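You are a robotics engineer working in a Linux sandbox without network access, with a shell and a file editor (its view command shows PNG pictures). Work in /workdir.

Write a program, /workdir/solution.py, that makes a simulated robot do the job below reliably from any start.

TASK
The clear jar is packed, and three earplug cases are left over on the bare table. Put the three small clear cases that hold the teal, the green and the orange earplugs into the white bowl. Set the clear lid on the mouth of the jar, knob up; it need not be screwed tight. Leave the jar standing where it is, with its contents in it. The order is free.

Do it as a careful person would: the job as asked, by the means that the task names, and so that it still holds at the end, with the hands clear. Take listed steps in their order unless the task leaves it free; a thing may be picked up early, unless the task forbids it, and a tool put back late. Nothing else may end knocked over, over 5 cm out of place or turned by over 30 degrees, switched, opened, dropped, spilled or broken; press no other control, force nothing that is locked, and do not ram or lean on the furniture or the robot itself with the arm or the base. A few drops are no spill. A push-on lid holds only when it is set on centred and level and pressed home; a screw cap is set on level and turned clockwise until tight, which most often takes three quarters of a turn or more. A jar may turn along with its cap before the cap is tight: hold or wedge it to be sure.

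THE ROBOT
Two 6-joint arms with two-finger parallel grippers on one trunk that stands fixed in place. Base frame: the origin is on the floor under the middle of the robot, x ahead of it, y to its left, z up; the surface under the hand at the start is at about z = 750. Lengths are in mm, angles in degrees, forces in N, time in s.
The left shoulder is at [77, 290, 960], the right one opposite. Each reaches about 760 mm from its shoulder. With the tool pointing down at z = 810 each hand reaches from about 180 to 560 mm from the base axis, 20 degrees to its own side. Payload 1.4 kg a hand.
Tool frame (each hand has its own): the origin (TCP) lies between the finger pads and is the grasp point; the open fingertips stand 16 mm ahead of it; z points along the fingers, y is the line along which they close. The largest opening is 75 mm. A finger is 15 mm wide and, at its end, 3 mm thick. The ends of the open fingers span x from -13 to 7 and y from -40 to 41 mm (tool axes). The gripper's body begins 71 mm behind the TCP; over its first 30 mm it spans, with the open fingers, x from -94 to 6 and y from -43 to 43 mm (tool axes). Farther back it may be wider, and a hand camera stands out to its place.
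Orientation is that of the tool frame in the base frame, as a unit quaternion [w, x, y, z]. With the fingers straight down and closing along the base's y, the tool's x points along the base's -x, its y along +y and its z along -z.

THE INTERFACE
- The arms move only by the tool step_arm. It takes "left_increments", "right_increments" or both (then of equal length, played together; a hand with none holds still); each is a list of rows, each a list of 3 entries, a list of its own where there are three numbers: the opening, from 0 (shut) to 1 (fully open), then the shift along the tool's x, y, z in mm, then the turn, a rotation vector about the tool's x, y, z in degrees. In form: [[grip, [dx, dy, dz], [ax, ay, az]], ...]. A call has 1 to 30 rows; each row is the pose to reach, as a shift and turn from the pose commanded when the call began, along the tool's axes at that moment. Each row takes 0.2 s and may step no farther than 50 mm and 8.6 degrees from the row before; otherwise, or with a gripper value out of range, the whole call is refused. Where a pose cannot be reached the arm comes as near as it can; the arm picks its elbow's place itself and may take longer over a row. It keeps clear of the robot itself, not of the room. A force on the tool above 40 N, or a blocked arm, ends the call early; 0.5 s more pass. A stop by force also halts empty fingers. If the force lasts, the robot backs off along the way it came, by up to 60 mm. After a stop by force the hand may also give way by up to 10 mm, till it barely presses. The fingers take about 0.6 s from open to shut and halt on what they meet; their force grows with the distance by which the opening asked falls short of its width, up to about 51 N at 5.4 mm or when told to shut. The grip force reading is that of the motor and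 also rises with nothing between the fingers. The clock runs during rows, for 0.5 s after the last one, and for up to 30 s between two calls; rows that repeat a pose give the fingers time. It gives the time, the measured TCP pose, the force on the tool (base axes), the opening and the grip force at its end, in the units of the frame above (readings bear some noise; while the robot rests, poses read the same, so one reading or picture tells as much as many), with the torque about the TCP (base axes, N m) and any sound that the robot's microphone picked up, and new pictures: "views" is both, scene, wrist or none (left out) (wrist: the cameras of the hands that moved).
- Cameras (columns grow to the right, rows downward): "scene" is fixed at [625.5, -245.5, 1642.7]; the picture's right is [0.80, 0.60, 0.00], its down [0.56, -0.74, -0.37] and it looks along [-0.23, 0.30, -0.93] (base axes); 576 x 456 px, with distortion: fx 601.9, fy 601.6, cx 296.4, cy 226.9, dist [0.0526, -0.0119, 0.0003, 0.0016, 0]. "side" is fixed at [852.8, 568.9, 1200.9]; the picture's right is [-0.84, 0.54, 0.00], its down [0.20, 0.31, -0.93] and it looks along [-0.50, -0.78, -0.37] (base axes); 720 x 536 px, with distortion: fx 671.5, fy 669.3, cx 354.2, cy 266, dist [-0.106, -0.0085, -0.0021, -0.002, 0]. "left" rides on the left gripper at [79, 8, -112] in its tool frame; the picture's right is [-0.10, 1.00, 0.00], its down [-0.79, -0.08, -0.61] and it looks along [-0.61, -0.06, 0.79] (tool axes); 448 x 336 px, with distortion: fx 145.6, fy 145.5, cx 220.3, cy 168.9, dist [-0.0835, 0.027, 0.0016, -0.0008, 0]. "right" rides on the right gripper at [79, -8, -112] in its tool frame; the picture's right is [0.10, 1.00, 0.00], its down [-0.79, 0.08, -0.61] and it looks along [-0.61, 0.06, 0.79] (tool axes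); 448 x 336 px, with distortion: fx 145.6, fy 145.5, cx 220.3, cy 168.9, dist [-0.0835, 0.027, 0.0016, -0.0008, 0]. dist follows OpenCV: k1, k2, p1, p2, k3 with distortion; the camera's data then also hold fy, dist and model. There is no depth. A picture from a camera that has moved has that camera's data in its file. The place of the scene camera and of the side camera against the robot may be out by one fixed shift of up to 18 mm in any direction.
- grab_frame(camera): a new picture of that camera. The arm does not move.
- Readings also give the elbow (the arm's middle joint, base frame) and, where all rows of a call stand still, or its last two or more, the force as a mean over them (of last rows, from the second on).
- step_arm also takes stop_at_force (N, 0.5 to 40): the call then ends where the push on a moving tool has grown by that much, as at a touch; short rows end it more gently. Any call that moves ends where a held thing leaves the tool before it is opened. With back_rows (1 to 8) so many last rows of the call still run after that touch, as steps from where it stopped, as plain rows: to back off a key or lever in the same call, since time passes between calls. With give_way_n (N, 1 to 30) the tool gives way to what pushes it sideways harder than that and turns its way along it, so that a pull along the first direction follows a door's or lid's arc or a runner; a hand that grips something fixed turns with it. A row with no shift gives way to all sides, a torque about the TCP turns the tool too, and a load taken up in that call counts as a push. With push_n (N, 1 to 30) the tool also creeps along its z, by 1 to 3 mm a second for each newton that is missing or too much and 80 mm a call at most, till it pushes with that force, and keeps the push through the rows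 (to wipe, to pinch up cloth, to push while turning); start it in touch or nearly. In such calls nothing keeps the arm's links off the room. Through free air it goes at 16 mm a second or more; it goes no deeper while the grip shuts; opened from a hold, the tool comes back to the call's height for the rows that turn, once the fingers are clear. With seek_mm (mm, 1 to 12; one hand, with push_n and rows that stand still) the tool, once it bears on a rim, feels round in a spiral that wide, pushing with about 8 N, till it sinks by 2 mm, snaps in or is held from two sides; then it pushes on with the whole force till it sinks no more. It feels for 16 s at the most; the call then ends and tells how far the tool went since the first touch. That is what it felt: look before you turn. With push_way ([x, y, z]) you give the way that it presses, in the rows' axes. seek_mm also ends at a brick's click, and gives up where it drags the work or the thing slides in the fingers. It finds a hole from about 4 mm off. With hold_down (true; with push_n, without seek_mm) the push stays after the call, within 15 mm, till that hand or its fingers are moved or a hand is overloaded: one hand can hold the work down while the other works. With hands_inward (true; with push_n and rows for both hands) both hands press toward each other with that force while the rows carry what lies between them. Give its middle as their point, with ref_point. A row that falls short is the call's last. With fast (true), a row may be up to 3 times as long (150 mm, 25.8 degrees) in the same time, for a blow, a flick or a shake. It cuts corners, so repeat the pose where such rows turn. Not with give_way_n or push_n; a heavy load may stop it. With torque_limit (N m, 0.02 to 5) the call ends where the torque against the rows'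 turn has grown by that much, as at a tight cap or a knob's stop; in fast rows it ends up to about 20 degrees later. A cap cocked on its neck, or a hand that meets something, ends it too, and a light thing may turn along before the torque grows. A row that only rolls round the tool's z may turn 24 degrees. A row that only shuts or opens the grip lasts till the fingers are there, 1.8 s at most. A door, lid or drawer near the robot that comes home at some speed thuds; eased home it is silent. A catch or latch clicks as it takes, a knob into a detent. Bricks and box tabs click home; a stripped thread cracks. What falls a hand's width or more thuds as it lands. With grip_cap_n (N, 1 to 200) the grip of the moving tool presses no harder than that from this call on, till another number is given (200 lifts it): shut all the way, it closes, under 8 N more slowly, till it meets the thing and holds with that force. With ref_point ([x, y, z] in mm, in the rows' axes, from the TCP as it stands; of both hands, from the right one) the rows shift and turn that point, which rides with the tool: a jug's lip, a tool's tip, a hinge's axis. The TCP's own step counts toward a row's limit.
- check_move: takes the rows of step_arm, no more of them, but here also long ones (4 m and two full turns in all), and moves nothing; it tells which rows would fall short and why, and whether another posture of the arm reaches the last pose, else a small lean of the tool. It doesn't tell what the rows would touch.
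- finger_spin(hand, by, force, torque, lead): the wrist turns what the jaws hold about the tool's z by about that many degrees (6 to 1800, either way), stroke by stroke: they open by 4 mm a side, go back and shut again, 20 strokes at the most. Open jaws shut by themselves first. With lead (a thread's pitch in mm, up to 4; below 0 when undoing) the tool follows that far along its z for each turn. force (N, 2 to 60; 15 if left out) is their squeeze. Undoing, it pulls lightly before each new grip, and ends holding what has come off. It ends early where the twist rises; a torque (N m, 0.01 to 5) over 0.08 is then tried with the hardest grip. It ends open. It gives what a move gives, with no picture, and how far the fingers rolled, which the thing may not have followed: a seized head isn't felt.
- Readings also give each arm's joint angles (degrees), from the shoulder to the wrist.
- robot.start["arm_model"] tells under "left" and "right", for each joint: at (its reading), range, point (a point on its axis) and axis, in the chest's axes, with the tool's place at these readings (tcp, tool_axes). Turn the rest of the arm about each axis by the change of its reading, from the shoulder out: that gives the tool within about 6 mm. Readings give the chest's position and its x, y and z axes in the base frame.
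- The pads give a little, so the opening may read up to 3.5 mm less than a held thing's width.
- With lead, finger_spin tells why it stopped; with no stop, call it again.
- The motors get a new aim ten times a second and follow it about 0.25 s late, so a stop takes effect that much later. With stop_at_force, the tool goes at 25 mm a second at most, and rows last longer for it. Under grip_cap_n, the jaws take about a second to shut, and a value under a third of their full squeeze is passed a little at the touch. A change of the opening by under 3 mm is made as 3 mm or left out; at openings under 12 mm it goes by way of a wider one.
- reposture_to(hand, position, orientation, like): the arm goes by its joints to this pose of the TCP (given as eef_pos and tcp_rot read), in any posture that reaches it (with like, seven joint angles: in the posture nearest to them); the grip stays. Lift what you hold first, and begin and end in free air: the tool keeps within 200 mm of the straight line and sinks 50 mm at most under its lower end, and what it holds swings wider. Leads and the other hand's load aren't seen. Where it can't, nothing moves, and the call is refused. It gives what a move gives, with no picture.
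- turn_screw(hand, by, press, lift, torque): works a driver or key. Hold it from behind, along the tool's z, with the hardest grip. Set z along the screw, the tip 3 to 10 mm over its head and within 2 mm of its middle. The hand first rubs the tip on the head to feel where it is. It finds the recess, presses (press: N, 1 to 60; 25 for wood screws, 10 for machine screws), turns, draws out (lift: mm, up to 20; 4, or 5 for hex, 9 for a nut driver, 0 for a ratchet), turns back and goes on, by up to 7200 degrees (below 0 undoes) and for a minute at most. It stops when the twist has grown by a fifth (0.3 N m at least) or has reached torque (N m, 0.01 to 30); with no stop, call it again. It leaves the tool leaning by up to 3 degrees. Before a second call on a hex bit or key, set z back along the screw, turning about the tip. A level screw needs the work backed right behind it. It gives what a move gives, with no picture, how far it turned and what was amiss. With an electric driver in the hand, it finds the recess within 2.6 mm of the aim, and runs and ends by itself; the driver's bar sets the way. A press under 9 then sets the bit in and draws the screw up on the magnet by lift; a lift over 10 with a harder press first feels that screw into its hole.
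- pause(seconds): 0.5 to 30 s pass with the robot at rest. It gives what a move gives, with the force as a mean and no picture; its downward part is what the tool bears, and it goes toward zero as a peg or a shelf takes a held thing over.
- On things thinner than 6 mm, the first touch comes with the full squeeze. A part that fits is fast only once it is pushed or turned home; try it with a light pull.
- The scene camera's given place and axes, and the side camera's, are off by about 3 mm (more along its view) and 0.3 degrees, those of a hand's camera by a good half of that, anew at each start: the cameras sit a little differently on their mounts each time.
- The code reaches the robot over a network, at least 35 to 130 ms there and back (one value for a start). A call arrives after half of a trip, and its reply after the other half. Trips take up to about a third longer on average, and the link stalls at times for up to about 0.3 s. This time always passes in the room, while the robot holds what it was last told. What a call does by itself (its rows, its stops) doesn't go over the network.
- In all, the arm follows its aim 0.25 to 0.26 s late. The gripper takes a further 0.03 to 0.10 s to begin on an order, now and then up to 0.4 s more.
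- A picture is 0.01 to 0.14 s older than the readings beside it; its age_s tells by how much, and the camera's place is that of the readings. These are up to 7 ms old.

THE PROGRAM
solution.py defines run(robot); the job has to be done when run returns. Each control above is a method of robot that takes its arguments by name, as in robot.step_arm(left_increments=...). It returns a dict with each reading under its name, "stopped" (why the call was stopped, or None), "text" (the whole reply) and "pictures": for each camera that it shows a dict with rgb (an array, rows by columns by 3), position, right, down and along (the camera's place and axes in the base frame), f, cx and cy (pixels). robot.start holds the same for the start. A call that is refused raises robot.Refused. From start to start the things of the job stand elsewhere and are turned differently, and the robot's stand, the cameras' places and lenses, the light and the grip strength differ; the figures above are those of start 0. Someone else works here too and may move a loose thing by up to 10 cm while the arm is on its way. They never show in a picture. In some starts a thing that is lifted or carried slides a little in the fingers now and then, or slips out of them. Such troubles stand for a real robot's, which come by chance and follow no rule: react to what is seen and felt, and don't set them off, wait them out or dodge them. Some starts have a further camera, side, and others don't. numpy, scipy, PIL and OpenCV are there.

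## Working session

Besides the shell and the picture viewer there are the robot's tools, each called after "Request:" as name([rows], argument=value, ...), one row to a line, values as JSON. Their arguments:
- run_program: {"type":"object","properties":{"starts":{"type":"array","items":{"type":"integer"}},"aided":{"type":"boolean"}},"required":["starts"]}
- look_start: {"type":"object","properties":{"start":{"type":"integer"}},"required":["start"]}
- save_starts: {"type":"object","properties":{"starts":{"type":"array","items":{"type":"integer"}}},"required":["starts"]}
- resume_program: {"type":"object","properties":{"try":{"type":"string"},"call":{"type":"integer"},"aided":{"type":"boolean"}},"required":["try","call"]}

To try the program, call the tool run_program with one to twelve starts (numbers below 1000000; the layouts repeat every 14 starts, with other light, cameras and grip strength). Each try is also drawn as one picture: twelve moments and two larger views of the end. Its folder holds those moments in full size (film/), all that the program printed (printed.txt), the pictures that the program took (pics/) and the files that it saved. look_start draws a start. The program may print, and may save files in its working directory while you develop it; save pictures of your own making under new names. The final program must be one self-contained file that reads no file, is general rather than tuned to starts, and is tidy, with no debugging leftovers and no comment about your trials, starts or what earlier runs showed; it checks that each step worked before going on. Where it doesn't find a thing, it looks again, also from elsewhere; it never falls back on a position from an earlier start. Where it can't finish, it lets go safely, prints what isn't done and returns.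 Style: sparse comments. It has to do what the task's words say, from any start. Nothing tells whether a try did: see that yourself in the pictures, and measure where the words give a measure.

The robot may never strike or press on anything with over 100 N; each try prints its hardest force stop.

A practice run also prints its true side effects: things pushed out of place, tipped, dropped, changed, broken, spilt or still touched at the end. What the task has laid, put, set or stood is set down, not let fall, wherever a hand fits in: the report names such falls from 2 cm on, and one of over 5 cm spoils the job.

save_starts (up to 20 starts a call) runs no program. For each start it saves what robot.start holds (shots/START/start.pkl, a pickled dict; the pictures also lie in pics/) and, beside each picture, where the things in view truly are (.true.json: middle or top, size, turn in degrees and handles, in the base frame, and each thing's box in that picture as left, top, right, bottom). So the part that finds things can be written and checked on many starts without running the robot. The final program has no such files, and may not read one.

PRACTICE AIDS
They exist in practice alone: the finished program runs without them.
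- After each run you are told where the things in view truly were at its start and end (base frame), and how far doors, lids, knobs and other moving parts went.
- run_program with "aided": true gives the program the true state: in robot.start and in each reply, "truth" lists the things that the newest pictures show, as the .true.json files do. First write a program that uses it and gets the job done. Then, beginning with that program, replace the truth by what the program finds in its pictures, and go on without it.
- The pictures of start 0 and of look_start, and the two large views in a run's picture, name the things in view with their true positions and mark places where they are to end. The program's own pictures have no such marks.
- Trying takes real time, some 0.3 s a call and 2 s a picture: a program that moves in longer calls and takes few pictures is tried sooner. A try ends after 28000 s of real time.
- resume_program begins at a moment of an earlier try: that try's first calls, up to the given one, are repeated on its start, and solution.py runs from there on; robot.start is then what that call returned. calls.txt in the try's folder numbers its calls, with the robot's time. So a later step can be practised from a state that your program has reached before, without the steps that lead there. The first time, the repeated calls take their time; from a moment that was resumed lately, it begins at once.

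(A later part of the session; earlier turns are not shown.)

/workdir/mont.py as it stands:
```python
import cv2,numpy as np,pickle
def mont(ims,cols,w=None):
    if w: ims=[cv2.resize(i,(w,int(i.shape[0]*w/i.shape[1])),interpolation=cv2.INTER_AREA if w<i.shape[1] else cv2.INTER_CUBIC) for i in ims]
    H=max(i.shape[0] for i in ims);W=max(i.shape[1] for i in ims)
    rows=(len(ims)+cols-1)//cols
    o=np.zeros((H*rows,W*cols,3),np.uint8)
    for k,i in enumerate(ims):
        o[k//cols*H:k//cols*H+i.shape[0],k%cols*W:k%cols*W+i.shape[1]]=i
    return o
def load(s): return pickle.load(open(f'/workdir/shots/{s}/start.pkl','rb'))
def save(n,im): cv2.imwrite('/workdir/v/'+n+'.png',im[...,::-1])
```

View /workdir/v/a.png

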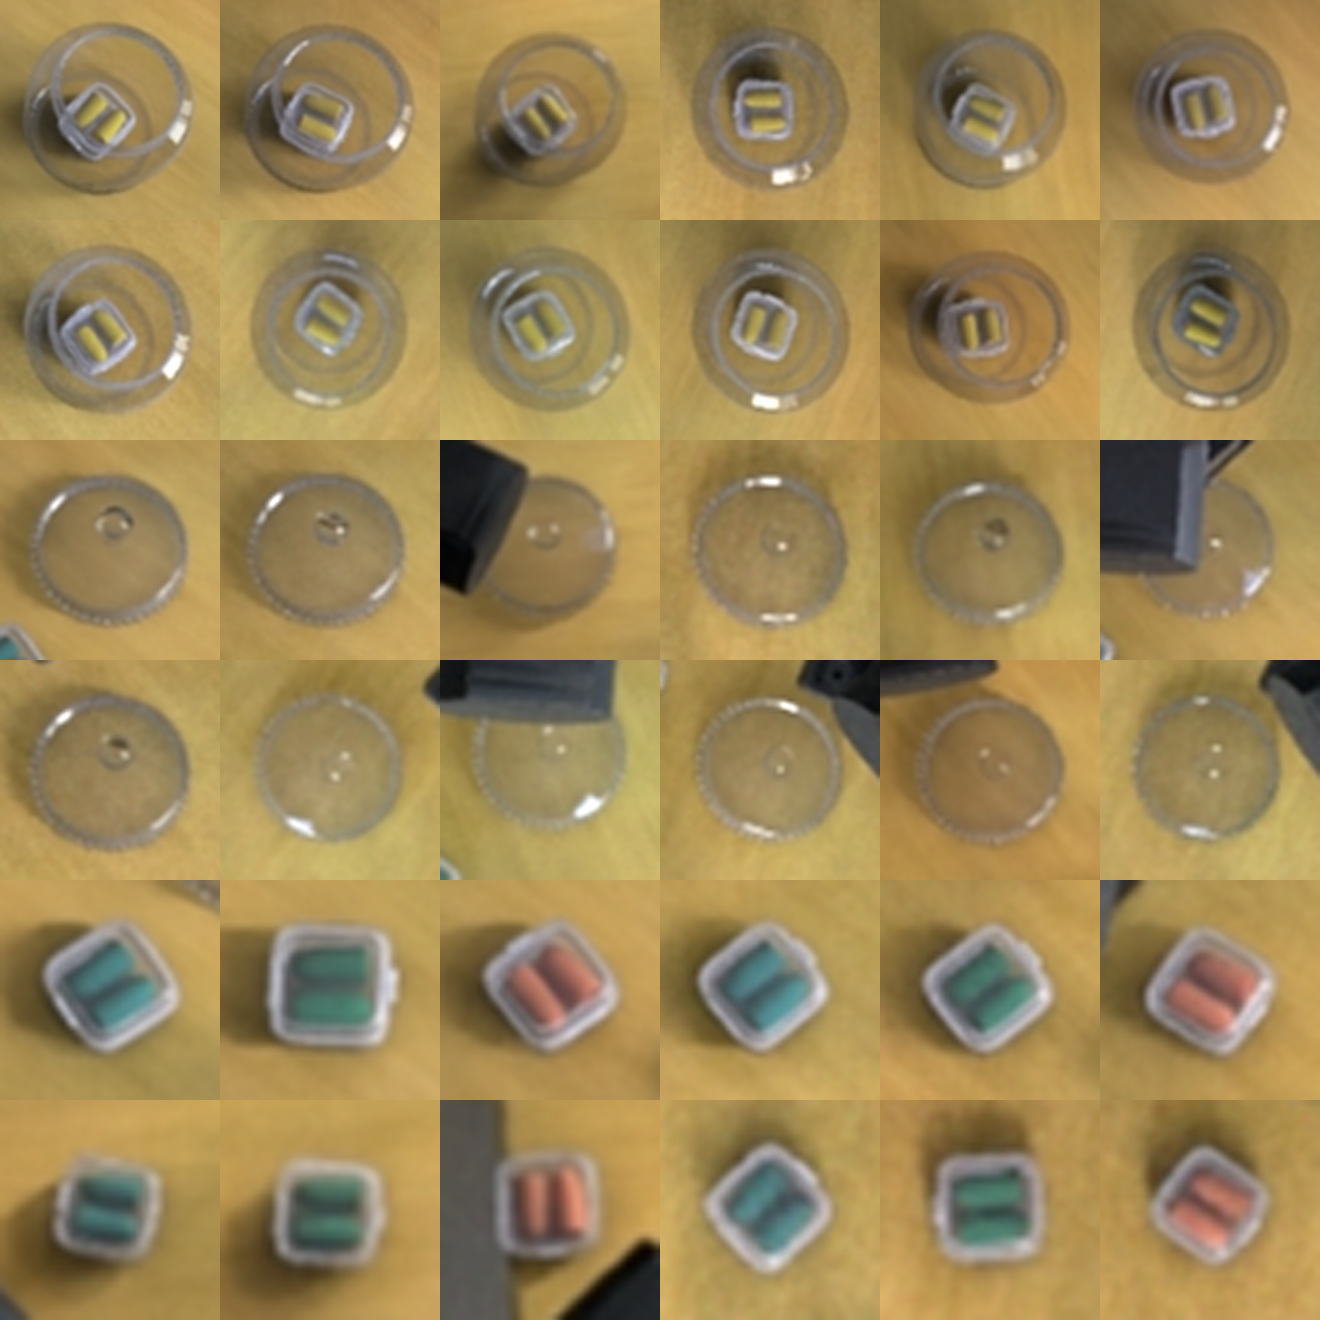

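View /workdir/v/b.png

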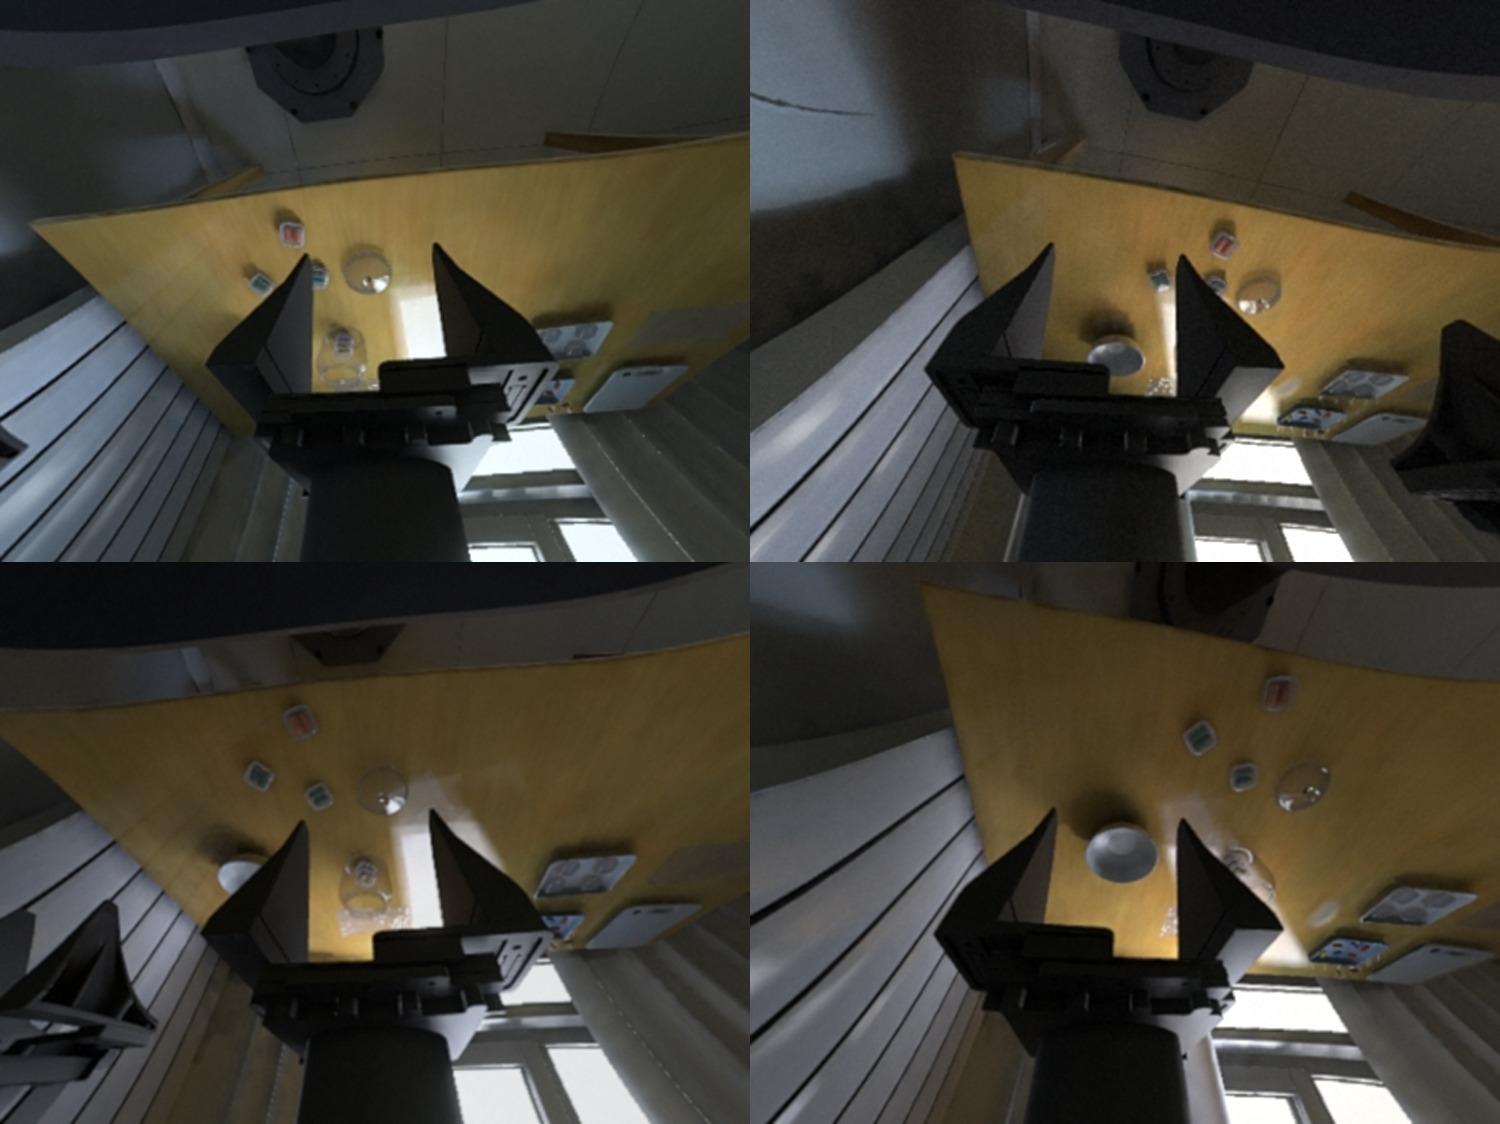

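```bash
cd /workdir; cat > kin.py <<'E'
import numpy as np,pickle
from scipy.spatial.transform import Rotation as Rot
def rot(v): return Rot.from_rotvec(v).as_matrix()
class Kin:
    def __init__(s,start,hand):
        m=start['arm_model'][hand]; k=[0,1,3,4,5,6]
        s.q0=np.radians(m['at'])[k]; s.lim=np.radians(m['range'])[k]
        ax=np.array(start['chest axes']).T; o=np.array(start['chest position'])
        s.pt=np.array(m['point'])[k]@ax.T+o; s.ax=np.array(m['axis'])[k]@ax.T
        s.ax/=np.linalg.norm(s.ax,axis=1)[:,None]
        s.p=ax@np.array(m['tcp'])+o; s.R=ax@np.array(m['tool_axes']).T
    def fk(s,q):
        R=np.eye(3);t=np.zeros(3);A=[];P=[]
        for a,p,d in zip(s.ax,s.pt,q-s.q0):
            A.append(R@a);P.append(R@p+t)
            r=rot(a*d); t=t+R@(p-r@p); R=R@r
        return R@s.p+t,R@s.R,np.array(A),np.array(P)
    def ik(s,p,R,q=None):
        q=s.q0.copy() if q is None else q.copy()
        for i in range(60):
            pp,RR,A,P=s.fk(q)
            e=np.r_[p-pp,200*Rot.from_matrix(R@RR.T).as_rotvec()]
            if np.linalg.norm(e)<.3:break
            J=np.vstack([np.cross(A,pp-P).T,200*A.T])
            dq=np.linalg.solve(J.T@J+100*np.eye(6),J.T@e)
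            q=np.clip(q+dq*min(1,.3/np.abs(dq).max()),s.lim[:,0],s.lim[:,1])
        return q,np.linalg.norm(e)
DOWN=np.diag([-1.,1,-1])
def tool(az,tilt,roll=0):
    return rot([0,0,np.radians(az)])@rot([0,-np.radians(tilt),0])@DOWN@rot([0,0,np.radians(roll)])
if __name__=='__main__':
    d=pickle.load(open('shots/0/start.pkl','rb'))
    L=Kin(d,'left');Rr=Kin(d,'right')
    for K,pts in((L,[(620,53,890),(620,53,940),(578,25,890),(529,30,890),(612,197,890),(700,50,890),(460,120,790),(360,70,790),(360,170,790)]),(Rr,[(699,-96,770),(699,-96,830),(654,-113,770),(615,-267,770),(553,-31,770),(510,-187,770),(447,79,765),(456,34,765),(382,102,765),(250,-30,765)])):
        for p in pts:
            p=np.array(p,float);az=np.degrees(np.arctan2(p[1]-K.pt[0][1],p[0]-K.pt[0][0]))
            o=[]
            for roll in(0,45,-45,90,-90):
                ok=[t for t in range(0,70,2) for q,e in [K.ik(p,tool(az,t,roll))] if e<1 and q[2]<np.radians(165)]
                o.append((roll,(ok[0],ok[-1]) if ok else None))
            print(p,round(az),o, np.degrees(K.ik(p,tool(az,o[0][1][0] if o[0][1] else 0,0))[0]).round())
E
python3 kin.py
```

```text
[620.  53. 890.] -24 [(0, (34, 68)), (45, (32, 68)), (-45, (32, 68)), (90, (26, 68)), (-90, (26, 68))] [24. 73. 14. 59. 90.  0.]
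[620.  53. 940.] -24 [(0, (38, 68)), (45, (36, 68)), (-45, (36, 68)), (90, (30, 68)), (-90, (30, 68))] [24. 68. 14. 60. 90.  0.]
[578.  25. 890.] -28 [(0, (30, 68)), (45, (26, 68)), (-45, (26, 68)), (90, (20, 68)), (-90, (20, 68))] [28. 63. 32. 55. 90.  0.]
[529.  30. 890.] -30 [(0, (20, 68)), (45, (16, 68)), (-45, (16, 68)), (90, (8, 68)), (-90, (8, 68))] [30. 61. 32. 66. 90.  0.]
[612. 197. 890.] -11 [(0, (24, 68)), (45, (20, 68)), (-45, (20, 68)), (90, (14, 68)), (-90, (14, 68))] [11. 64. 29. 64. 90.  0.]
[700.  50. 890.] -21 [(0, (52, 68)), (45, (50, 68)), (-45, (50, 68)), (90, (44, 68)), (-90, (44, 68))] [21. 77. 14. 37. 90.  0.]
[460. 120. 790.] -24 [(0, (0, 68)), (45, (0, 68)), (-45, (0, 68)), (90, (0, 68)), (-90, (0, 68))] [24. 57. 64. 59. 90.  0.]
[360.  70. 790.] -37 [(0, (0, 68)), (45, (0, 68)), (-45, (0, 68)), (90, (0, 64)), (-90, (0, 64))] [37. 43. 89. 47. 90.  0.]
[360. 170. 790.] -23 [(0, (0, 56)), (45, (0, 54)), (-45, (0, 54)), (90, (0, 50)), (-90, (0, 50))] [ 23.  34. 106.  40.  90.   0.]
[699. -96. 770.] 18 [(0, (44, 68)), (45, (42, 68)), (-45, (42, 68)), (90, (36, 68)), (-90, (36, 68))] [18. 86. 20. 31. 90.  0.]
[699. -96. 830.] 18 [(0, (46, 68)), (45, (44, 68)), (-45, (44, 68)), (90, (36, 68)), (-90, (36, 68))] [18. 76. 27. 31. 90.  0.]
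[ 654. -113.  770.] 17 [(0, (32, 68)), (45, (30, 68)), (-45, (30, 68)), (90, (22, 68)), (-90, (22, 68))] [18. 81. 24. 43. 90.  0.]
[ 615. -267.  770.] 3 [(0, (16, 68)), (45, (14, 68)), (-45, (14, 68)), (90, (6, 68)), (-90, (6, 68))] [ 3. 80. 23. 62. 90.  0.]
[553. -31. 770.] 29 [(0, (18, 68)), (45, (14, 68)), (-45, (14, 68)), (90, (8, 68)), (-90, (8, 68))] [29. 77. 29. 56. 90.  0.]
[ 510. -187.  770.] 14 [(0, (0, 68)), (45, (0, 68)), (-45, (0, 68)), (90, (0, 68)), (-90, (0, 68))] [14. 66. 50. 63. 90.  0.]
[447.  79. 765.] 44 [(0, (12, 68)), (45, (10, 68)), (-45, (10, 68)), (90, (2, 68)), (-90, (2, 68))] [44. 85. 14. 70. 90.  0.]
[456.  34. 765.] 40 [(0, (8, 68)), (45, (4, 68)), (-45, (4, 68)), (90, (0, 68)), (-90, (0, 68))] [40. 76. 31. 65. 90.  0.]
[382. 102. 765.] 51 [(0, (6, 68)), (45, (4, 68)), (-45, (4, 68)), (90, (0, 68)), (-90, (0, 68))] [51. 82. 18. 73. 90.  0.]
[250. -30. 765.] 55 [(0, (0, 60)), (45, (0, 60)), (-45, (0, 60)), (90, (0, 56)), (-90, (0, 56))] [ 55.  38. 106.  36.  90.  -0.]
```

```bash
cd /workdir; cat > dev.py <<'E'
import numpy as np,pickle,time
from scipy.spatial.transform import Rotation as Rot
def rot(v): return Rot.from_rotvec(v).as_matrix()
def rv(R): return Rot.from_matrix(R).as_rotvec()
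DOWN=np.diag([-1.,1,-1])
def tool(az,tilt,roll=0):
    return rot([0,0,np.radians(az)])@rot([0,-np.radians(tilt),0])@DOWN@rot([0,0,np.radians(roll)])
np.set_printoptions(precision=1,suppress=True,linewidth=200)
class Dev:
    def __init__(s,robot):
        s.r=robot;s.last=robot.start;s.log=[('start',robot.start)];s.grip={'left':1.,'right':1.}
        s.cmd={h:s.pose(h) for h in s.grip}
    def pose(s,h):
        q=s.last[h+'_tcp_rot']
        return np.array(s.last[h+'_eef_pos'],float),Rot.from_quat([*q[1:],q[0]]).as_matrix()
    def go(s,h,p=None,R=None,grip=None,step=30,hold=1,tag='',rel=False,**kw):
        p0,R0=s.pose(h) if rel else s.cmd[h]
        p=p0 if p is None else np.array(p,float);R=R0 if R is None else R
        if grip is not None:s.grip[h]=grip
        d=R0.T@(p-p0);a=np.degrees(rv(R0.T@R))
        n=int(max(1,np.ceil(np.linalg.norm(d)/step),np.ceil(np.linalg.norm(a)/7)))
        rows=[[s.grip[h],list(d*min(1,k/n)),list(a*min(1,k/n))] for k in range(1,n+1+hold)]
        pc,Rc=s.cmd[h]
        s.cmd[h]=(pc+Rc@d,Rc@rot(np.radians(a)))
        s.last=s.r.step_arm(**{h+'_increments':rows},**kw)
        pm,Rm=s.pose(h)
        print(tag,h,'t',s.last['clock'],'goal',p,'meas',pm,'meas-cmd',pm-s.cmd[h][0],np.degrees(rv(Rm@s.cmd[h][1].T)),'F',s.last[h+'_wrist_force'],'open',s.last[h+'_opening'],s.last[h+'_grip_force'],'stop',s.last['stopped'])
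        s.log.append((tag,s.last))
        return s.last
    def truth(s,name,rep=None):
        t=(rep or s.r.start)['truth']
        if isinstance(t,dict): t=t['things']
        return [x for x in t if x['name']==name]
    def save(s):
        pickle.dump(s.log,open('log.pkl','wb'))
E
cat > e1.py <<'E'
def run(robot):
    D=Dev(robot)
    print(str(robot.start['truth'])[:600])
    lid=np.array(D.truth('jar lid')[0]['centre']);jar=np.array(D.truth('knobbed jar')[0]['centre'])
    r=D.go('right',[250,-330,1000],tool(0,0),tag='park',views='none')
    print(r['text']);print(r.keys())
    az=-24;R=tool(az,40);u=np.array([np.cos(np.radians(az)),np.sin(np.radians(az)),0])
    def at(o,z,back=0): return np.array([o[0],o[1],z])-back*u
    D.go('left',at(lid,950),R,tag='hi',views='both')
    D.go('left',at(lid,880),R,tag='mid',views='wrist')
    D.go('left',at(lid,830,20),R,tag='low',views='both')
    D.go('left',at(lid,815,0),R,tag='low2',views='both',grip=.6)
    D.go('left',at(lid,950),R,tag='up',views='none',grip=1.)
    D.go('left',at(jar,950,60),R,tag='jar0',views='wrist')
    D.go('left',at(jar,940),R,tag='jar1',views='both')
    D.go('left',at(jar,890),R,tag='jar2',views='both')
    p=at(jar,890)
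    for d in ([1,0,0],[1,0,0],[1,0,0],[1,0,0],[-1,0,0],[-1,0,0],[-1,0,0],[-1,0,0],[0,2,0],[0,2,0],[0,2,0],[0,-2,0],[0,-2,0],[0,-2,0],[0,0,2],[0,0,2],[0,0,2],[0,0,2],[0,0,2],[0,0,-2],[0,0,-2],[0,0,-2],[0,0,-2],[0,0,-2]):
        p=p+d;D.go('left',p,R,tag='small',views='none')
    D.go('left',at(jar,950,60),R,tag='jar0',views='wrist')
    r=robot.grab_frame(camera='scene');print(r['text'],r.keys())
    D.save()
E
cat dev.py e1.py > solution.py
```

```text
(no output)
```

Request:
run_program(starts=[0], aided=true)

```text
start 0: the program ran to its end; ended at 38 s after 35 calls; force stops 0; side effects: none; picture: runs/002_start0/film.png
truly, at the start (base frame, mm): earplug case middle [456.0, 34.0, 755.0], turned -19.0 degrees; bowl middle [654.0, -113.0, 773.0], turned 10.0 degrees; earplug case middle [459.0, -67.0, 755.0], turned 125.0 degrees; earplug case middle [374.0, 14.0, 755.0], turned -106.0 degrees; jar lid middle [460.0, 120.0, 772.0], turned 180.0 degrees; knobbed jar middle [620.0, 53.0, 800.0], turned -12.0 degrees; case lid middle [374.0, 14.0, 765.0], turned to -0.0 degrees (shut 0.0, open 170.0); earplug middle [375.0, 21.0, 757.0], turned 167.0 degrees; earplug middle [373.0, 7.0, 757.0], turned -13.0 degrees; case lid middle [456.0, 34.0, 765.0], turned to -0.0 degrees (shut 0.0, open 170.0); earplug middle [449.0, 35.0, 757.0], turned -106.0 degrees; case lid middle [459.0, -67.0, 765.0], turned to -0.0 degrees (shut 0.0, open 170.0); earplug middle [462.0, 32.0, 757.0], turned 74.0 degrees; earplug middle [455.0, -62.0, 757.0], turned -142.0 degrees; earplug middle [464.0, -72.0, 757.0], turned 38.0 degrees; earplug middle [613.0, 54.0, 777.0]
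truly, at the end (base frame, mm): earplug case middle [456.0, 34.0, 755.0], turned -19.0 degrees; bowl middle [654.0, -113.0, 773.0], turned 10.0 degrees; earplug case middle [459.0, -67.0, 755.0], turned 125.0 degrees; earplug case middle [374.0, 14.0, 755.0], turned -106.0 degrees; jar lid middle [460.0, 120.0, 772.0], turned 180.0 degrees; knobbed jar middle [620.0, 53.0, 800.0], turned -12.0 degrees; case lid middle [620.0, 52.0, 785.0], turned to -0.0 degrees (shut 0.0, open 170.0); earplug middle [613.0, 54.0, 777.0]; earplug middle [628.0, 52.0, 777.0]; stock case middle [620.0, 53.0, 775.0], turned -12.0 degrees; case lid middle [620.0, 52.0, 767.0], turned to -0.0 degrees (shut 0.0, open 170.0); earplug middle [613.0, 53.0, 759.0], turned -99.0 degrees; earplug middle [627.0, 52.0, 759.0], turned 81.0 degrees; stock case middle [620.0, 53.0, 757.0], turned -12.0 degrees; case lid middle [456.0, 34.0, 765.0], turned to -0.0 degrees (shut 0.0, open 170.0); earplug middle [462.0, 32.0, 757.0], turned 74.0 degrees
truly, parts that move: case lid turns from 0 (shut) to 170 (open) degrees: -0 at the start, -0 to -0 on the way, -0 at the end; case lid turns from 0 (shut) to 170 (open) degrees: -0 at the start, -0 to -0 on the way, -0 at the end; case lid turns from 0 (shut) to 170 (open) degrees: -0 at the start, -0 to -0 on the way, -0 at the end; case lid turns from 0 (shut) to 170 (open) degrees: -0 at the start, -0 to -0 on the way, -0 at the end; case lid turns from 0 (shut) to 170 (open) degrees: -0 at the start, -0 to -0 on the way, -0 at the end
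1] F [-0.2, -0.9, -0.6] open 75.0 0.2 stop None
small left t 23.3 goal [620.  57. 890.] meas [618.6  57.5 880.8] meas-cmd [-1.4  0.5 -9.2] [0.4 0.9 0.2] F [6.6, -3.3, -0.2] open 75.0 0.0 stop None
small left t 24.2 goal [620.  59. 890.] meas [618.2  58.8 879.6] meas-cmd [ -1.8  -0.2 -10.4] [0.5 1.1 0.3] F [7.5, -4.3, -0.4] open 75.0 0.1 stop None
small left t 25.2 goal [620.  57. 890.] meas [618.   58.1 880.2] meas-cmd [-2.   1.1 -9.8] [0.4 1.  0.2] F [-1.3, 0.3, -2.2] open 75.0 0.0 stop None
small left t 26.2 goal [620.  55. 890.] meas [618.7  56.7 882.7] meas-cmd [-1.3  1.7 -7.3] [0.4 0.7 0.3] F [-2.3, 0.0, -2.0] open 75.0 0.0 stop None
small left t 27.2 goal [620.  53. 890.] meas [618.4  55.6 882.9] meas-cmd [-1.6  2.6 -7.1] [0.3 0.6 0.1] F [-10.7, 4.1, -2.9] open 75.0 0.0 stop None
small left t 28.2 goal [620.  53. 892.] meas [620.8  54.9 890.7] meas-cmd [ 0.8  1.9 -1.3] [-0.  -0.1  0. ] F [3.4, -1.5, -1.0] open 75.0 0.1 stop None
small left t 29.1 goal [620.  53. 894.] meas [620.5  54.9 892.1] meas-cmd [ 0.5  1.9 -1.9] [0.1 0.1 0.2] F [-4.7, 1.4, -0.6] open 75.0 0.1 stop None
small left t 30.1 goal [620.  53. 896.] meas [620.3  54.9 893.4] meas-cmd [ 0.3  1.9 -2.6] [0.1 0.1 0.2] F [-4.5, 2.2, -1.0] open 75.0 0.0 stop None
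small left t 31.0 goal [620.  53. 898.] meas [620.5  54.9 895.6] meas-cmd [ 0.5  1.9 -2.4] [ 0.1 -0.1  0.2] F [-4.6, 2.2, -0.8] open 75.0 0.1 stop None
small left t 32.0 goal [620.  53. 900.] meas [620.5  54.5 898.5] meas-cmd [ 0.5  1.5 -1.5] [ 0.1 -0.1  0.2] F [-1.5, 1.6, -1.2] open 75.0 0.0 stop None
small left t 32.9 goal [620.  53. 898.] meas [620.6  55.7 897.7] meas-cmd [ 0.6  2.7 -0.3] [0.1 0.1 0.2] F [10.5, -4.8, 1.5] open 75.0 0.2 stop None
small left t 33.9 goal [620.  53. 896.] meas [620.4  54.8 897.2] meas-cmd [0.4 1.8 1.2] [0.1 0.1 0.2] F [3.0, -1.6, 0.8] open 75.0 0.1 stop None
small left t 34.9 goal [620.  53. 894.] meas [620.7  54.7 895.8] meas-cmd [0.7 1.7 1.8] [0.1 0.1 0.2] F [3.0, -1.7, 0.7] open 75.0 0.0 stop None
small left t 35.8 goal [620.  53. 892.] meas [620.5  54.6 893.7] meas-cmd [0.5 1.6 1.7] [0.1 0.1 0.2] F [3.9, -1.6, 1.5] open 75.0 0.1 stop None
small left t 36.8 goal [620.  53. 890.] meas [620.8  54.4 891.7] meas-cmd [0.8 1.4 1.7] [ 0.1 -0.1  0.2] F [3.1, -1.1, 2.0] open 75.0 0.0 stop None
jar0 left t 38.1 goal [565.2  77.4 950. ] meas [565.1  79.8 943.6] meas-cmd [-0.1  2.4 -6.4] [0.4 1.  0.2] F [9.6, -3.3, 0.7] open 75.0 0.0 stop None
taken dict_keys(['stopped', 'text', 'taken', 'truth', 'pictures'])
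```

```bash
cd /workdir; ls runs runs/002_start0 runs/002_start0/pics runs/002_start0/film; cut -c1-330 runs/002_start0/printed.txt | head -45; head -5 runs/002_start0/calls.txt | cut -c1-200
```

```text
runs:
002_start0

runs/002_start0:
calls.txt
film
film.png
log.pkl
pics
printed.txt
solution.py

runs/002_start0/film:
00_0s.png
01_4s.png
02_7s.png
03_8s.png
04_13s.png
05_14s.png
06_19s.png
07_25s.png
08_31s.png
09_37s.png
10_38s.png
11_38s.png

runs/002_start0/pics:
000_left.json
000_left.png
000_right.json
000_right.png
000_scene.json
000_scene.png
000_side.json
000_side.png
002_left.json
002_left.png
002_scene.json
002_scene.png
003_left.json
003_left.png
004_left.json
004_left.png
004_scene.json
004_scene.png
005_left.json
005_left.png
005_scene.json
005_scene.png
007_left.json
007_left.png
008_left.json
008_left.png
008_scene.json
008_scene.png
009_left.json
009_left.png
009_scene.json
009_scene.png
038_left.json
038_left.png
039_scene.json
039_scene.png
[{'name': 'earplug case', 'centre': [456.0, 34.0, 755.0], 'size': [35.0, 35.0, 10.0], 'yaw': -19.0, 'tilt': 0, 'foot_top_z': [750.0, 760.0]}, {'name': 'bowl', 'centre': [654.0, -113.0, 773.0], 'size': [120.0, 117.0, 46.0], 'yaw': 10.0, 'tilt': 0, 'foot_top_z': [750.0, 796.0]}, {'name': 'earplug case', 'centre': [459.0, -67.0, 75
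park right t 2.2 goal [ 250. -330. 1000.] meas [ 252.5 -330.7  998.5] meas-cmd [ 2.5 -0.7 -1.5] [-0.1 -0.1 -0.2] F [2.1, 0.9, 0.3] open 75.0 0.1 stop None
clock: 2.2
left_eef_pos: [307.3, 128.6, 988.2]
left_tcp_rot: [0.003, 0.002, 1.0, -0.007]
left_wrist_force: [1.0, -0.1, 0.2]
left_ft_torque: [0.04, 0.01, 0.0]
left_opening: 75.0
left_grip_force: 0.0
left_joint angles: [30.2, 13.9, 0.0, 87.0, 78.4, 89.4, 30.0]
left_elbow: [132.0, 257.9, 1216.0]
right_eef_pos: [252.5, -330.7, 998.5]
right_tcp_rot: [0.001, 0.002, 1.0, -0.001]
right_wrist_force: [2.1, 0.9, 0.3]
right_ft_torque: [-0.01, -0.03, -0.02]
right_opening: 75.0
right_grip_force: 0.1
right_joint angles: [-7.4, -7.4, 0.0, 107.3, 79.9, 90.0, -7.2]
right_elbow: [46.0, -297.9, 1222.1]
right joints allow a turn about the tool's z of: [130.0, -120.0]
chest position: [-0.1, -0.1, 960.0]
chest axes: [[1.0, 0.0, 0.0], [0.0, 1.0, 0.0], [0.0, 0.0, 1.0]]
dict_keys(['stopped', 'text', 'clock', 'left_eef_pos', 'left_tcp_rot', 'left_wrist_force', 'left_ft_torque', 'left_opening', 'left_grip_force', 'left_joint angles', 'left_elbow', 'right_eef_pos', 'right_tcp_rot', 'right_wrist_force', 'right_ft_torque', 'right_opening', 'right_grip_force', 'right_joint angles', 'right_elbow', "ri
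hi left t 4.4 goal [460. 120. 950.] meas [460.4 120.4 951.3] meas-cmd [0.4 0.4 1.3] [ 0.3 -0.1  0.2] F [2.1, -1.5, 0.5] open 75.0 0.1 stop None
mid left t 5.8 goal [460. 120. 880.] meas [460.6 120.1 886.9] meas-cmd [0.6 0.1 6.9] [-0.1 -0.6  0.2] F [0.2, 0.4, 2.5] open 75.0 0.0 stop None
low left t 6.9 goal [441.7 128.1 830. ] meas [444.  127.1 835.8] meas-cmd [ 2.3 -1.   5.8] [-0.1 -0.6  0.2] F [0.0, -0.9, 1.6] open 75.0 0.0 stop None
low2 left t 7.9 goal [460. 120. 815.] meas [457.4 122.  815.6] meas-cmd [-2.6  2.   0.6] [0.4 0.4 0.3] F [-3.5, 1.0, 0.4] open 45.0 0.0 stop None
up left t 9.7 goal [460. 120. 950.] meas [459.6 122.  943.4] meas-cmd [-0.4  2.  -6.6] [0.4 0.7 0. ] F [0.3, -0.3, -1.9] open 75.0 0.0 stop None
jar0 left t 11.2 goal [565.2  77.4 950. ] meas [564.4  76.8 954.9] meas-cmd [-0.8 -0.6  4.9] [-0.2 -0.8  0. ] F [-7.1, 2.7, -1.5] open 75.0 0.0 stop None
jar1 left t 12.6 goal [620.  53. 940.] meas [618.9  52.7 947.2] meas-cmd [-1.1 -0.3  7.2] [-0.3 -1.   0. ] F [-14.9, 7.2, -5.1] open 75.0 0.1 stop None
jar2 left t 13.7 goal [620.  53. 890.] meas [620.6  52.1 880.9] meas-cmd [ 0.6 -0.9 -9.1] [ 0.3  0.6 -0. ] F [13.4, -5.1, 1.5] open 75.0 0.0 stop None
small left t 14.7 goal [621.  53. 890.] meas [620.7  52.6 880.8] meas-cmd [-0.3 -0.4 -9.2] [0.2 0.6 0.1] F [5.8, -4.5, 0.2] open 75.0 0.1 stop None
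small left t 15.7 goal [622.  53. 890.] meas [620.4  52.9 881.3] meas-cmd [-1.6 -0.1 -8.7] [0.4 0.8 0.1] F [-2.6, 0.6, -1.6] open 75.0 0.0 stop None
small left t 16.6 goal [623.  53. 890.] meas [622.4  52.3 886.5] meas-cmd [-0.6 -0.7 -3.5] [0.  0.2 0. ] F [-3.0, 1.7, -1.4] open 75.0 0.1 stop None
small left t 17.6 goal [624.  53. 890.] meas [622.9  53.  887.6] meas-cmd [-1.1  0.  -2.4] [-0.1 -0.   0.1] F [-4.9, 1.3, -1.1] open 75.0 0.1 stop None
small left t 18.5 goal [623.  53. 890.] meas [623.   52.9 887.7] meas-cmd [ 0.  -0.1 -2.3] [-0.1 -0.   0.1] F [-4.3, 3.3, -2.3] open 75.0 0.0 stop None
small left t 19.5 goal [622.  53. 890.] meas [622.7  52.6 887.6] meas-cmd [ 0.7 -0.4 -2.4] [0.  0.1 0.1] F [4.5, -1.7, -0.9] open 75.0 0.1 stop None
small left t 20.4 goal [621.  53. 890.] meas [620.   53.6 882.3] meas-cmd [-1.   0.6 -7.7] [0.3 0.8 0.1] F [6.2, -3.8, -0.1] open 75.0 0.1 stop None
small left t 21.4 goal [620.  53. 890.] meas [618.2  54.1 881. ] meas-cmd [-1.8  1.1 -9. ] [0.4 1.  0.1] F [6.5, -3.6, 0.7] open 75.0 0.1 stop None
small left t 22.3 goal [620.  55. 890.] meas [617.6  55.4 880.5] meas-cmd [-2.4  0.4 -9.5] [0.4 1.  0.1] F [-0.2, -0.9, -0.6] open 75.0 0.2 stop None
small left t 23.3 goal [620.  57. 890.] meas [618.6  57.5 880.8] meas-cmd [-1.4  0.5 -9.2] [0.4 0.9 0.2] F [6.6, -3.3, -0.2] open 75.0 0.0 stop None
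small left t 24.2 goal [620.  59. 890.] meas [618.2  58.8 879.6] meas-cmd [ -1.8  -0.2 -10.4] [0.5 1.1 0.3] F [7.5, -4.3, -0.4] open 75.0 0.1 stop None
small left t 25.2 goal [620.  57. 890.] meas [618.   58.1 880.2] meas-cmd [-2.   1.1 -9.8] [0.4 1.  0.2] F [-1.3, 0.3, -2.2] open 75.0 0.0 stop None
small left t 26.2 goal [620.  55. 890.] meas [618.7  56.7 882.7] meas-cmd [-1.3  1.7 -7.3] [0.4 0.7 0.3] F [-2.3, 0.0, -2.0] open 75.0 0.0 stop None
small left t 27.2 goal [620.  53. 890.] meas [618.4  55.6 882.9] meas-cmd [-1.6  2.6 -7.1] [0.3 0.6 0.1] F [-10.7, 4.1, -2.9] open 75.0 0.0 stop None
1 2.2 s step_arm
2 4.4 s step_arm
3 5.8 s step_arm
4 6.9 s step_arm
5 7.9 s step_arm
```

View /workdir/runs/002_start0/film.png

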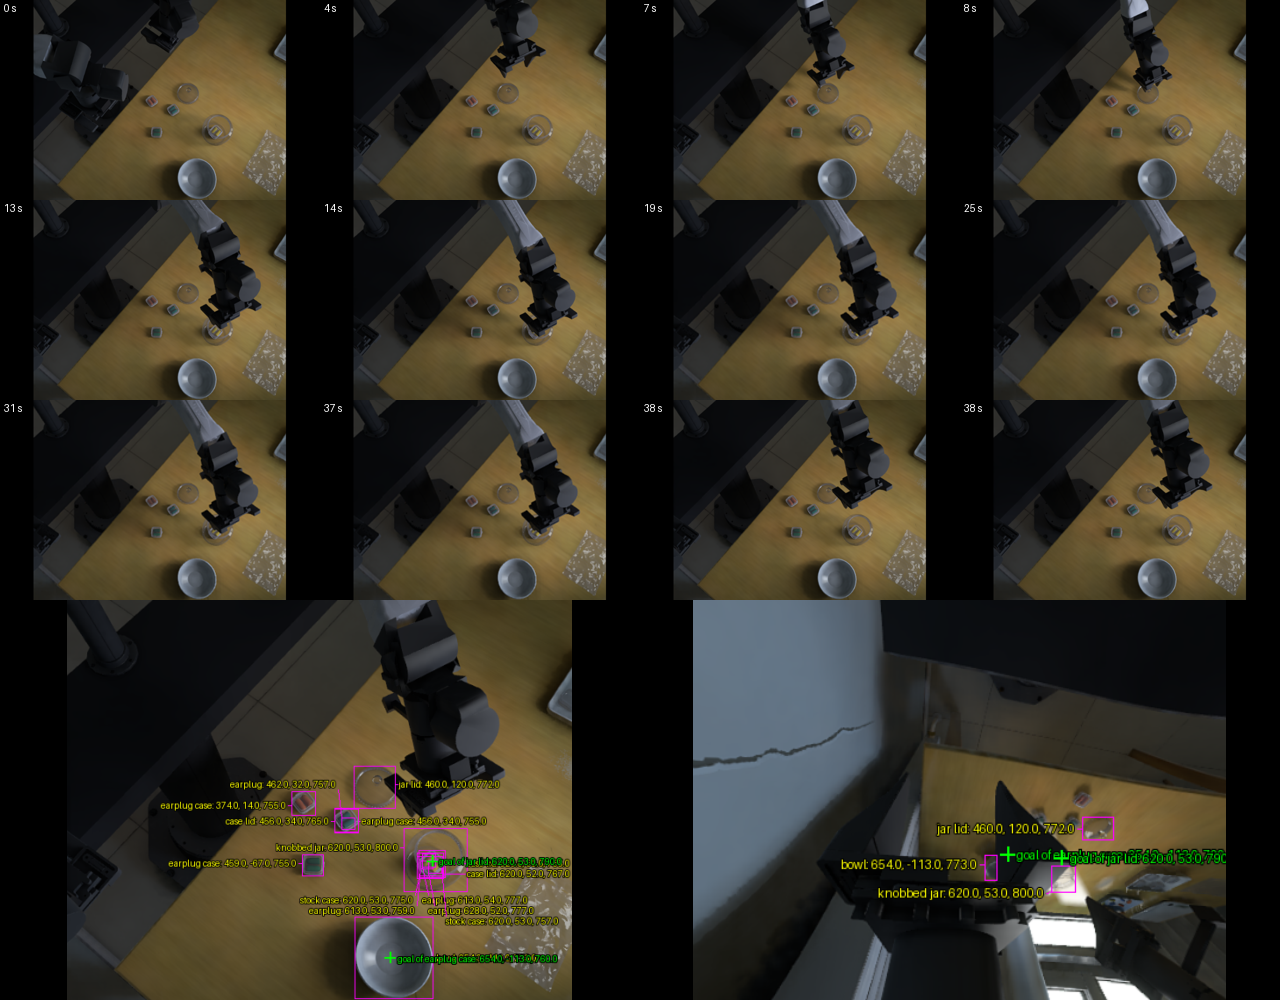

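```bash
cd /workdir; python3 -c "
from mont import *
L=pickle.load(open('runs/002_start0/log.pkl','rb'))
ims=[r['pictures']['left']['rgb'] for t,r in L[1:] if 'left' in r.get('pictures',{})]
ims=[(255*(i/255.)**.7).astype(np.uint8) for i in ims]
save('a',mont([ims[k] for k in (1,2,3,4,5,6)],2,800))
"
```

```text
(no output)
```

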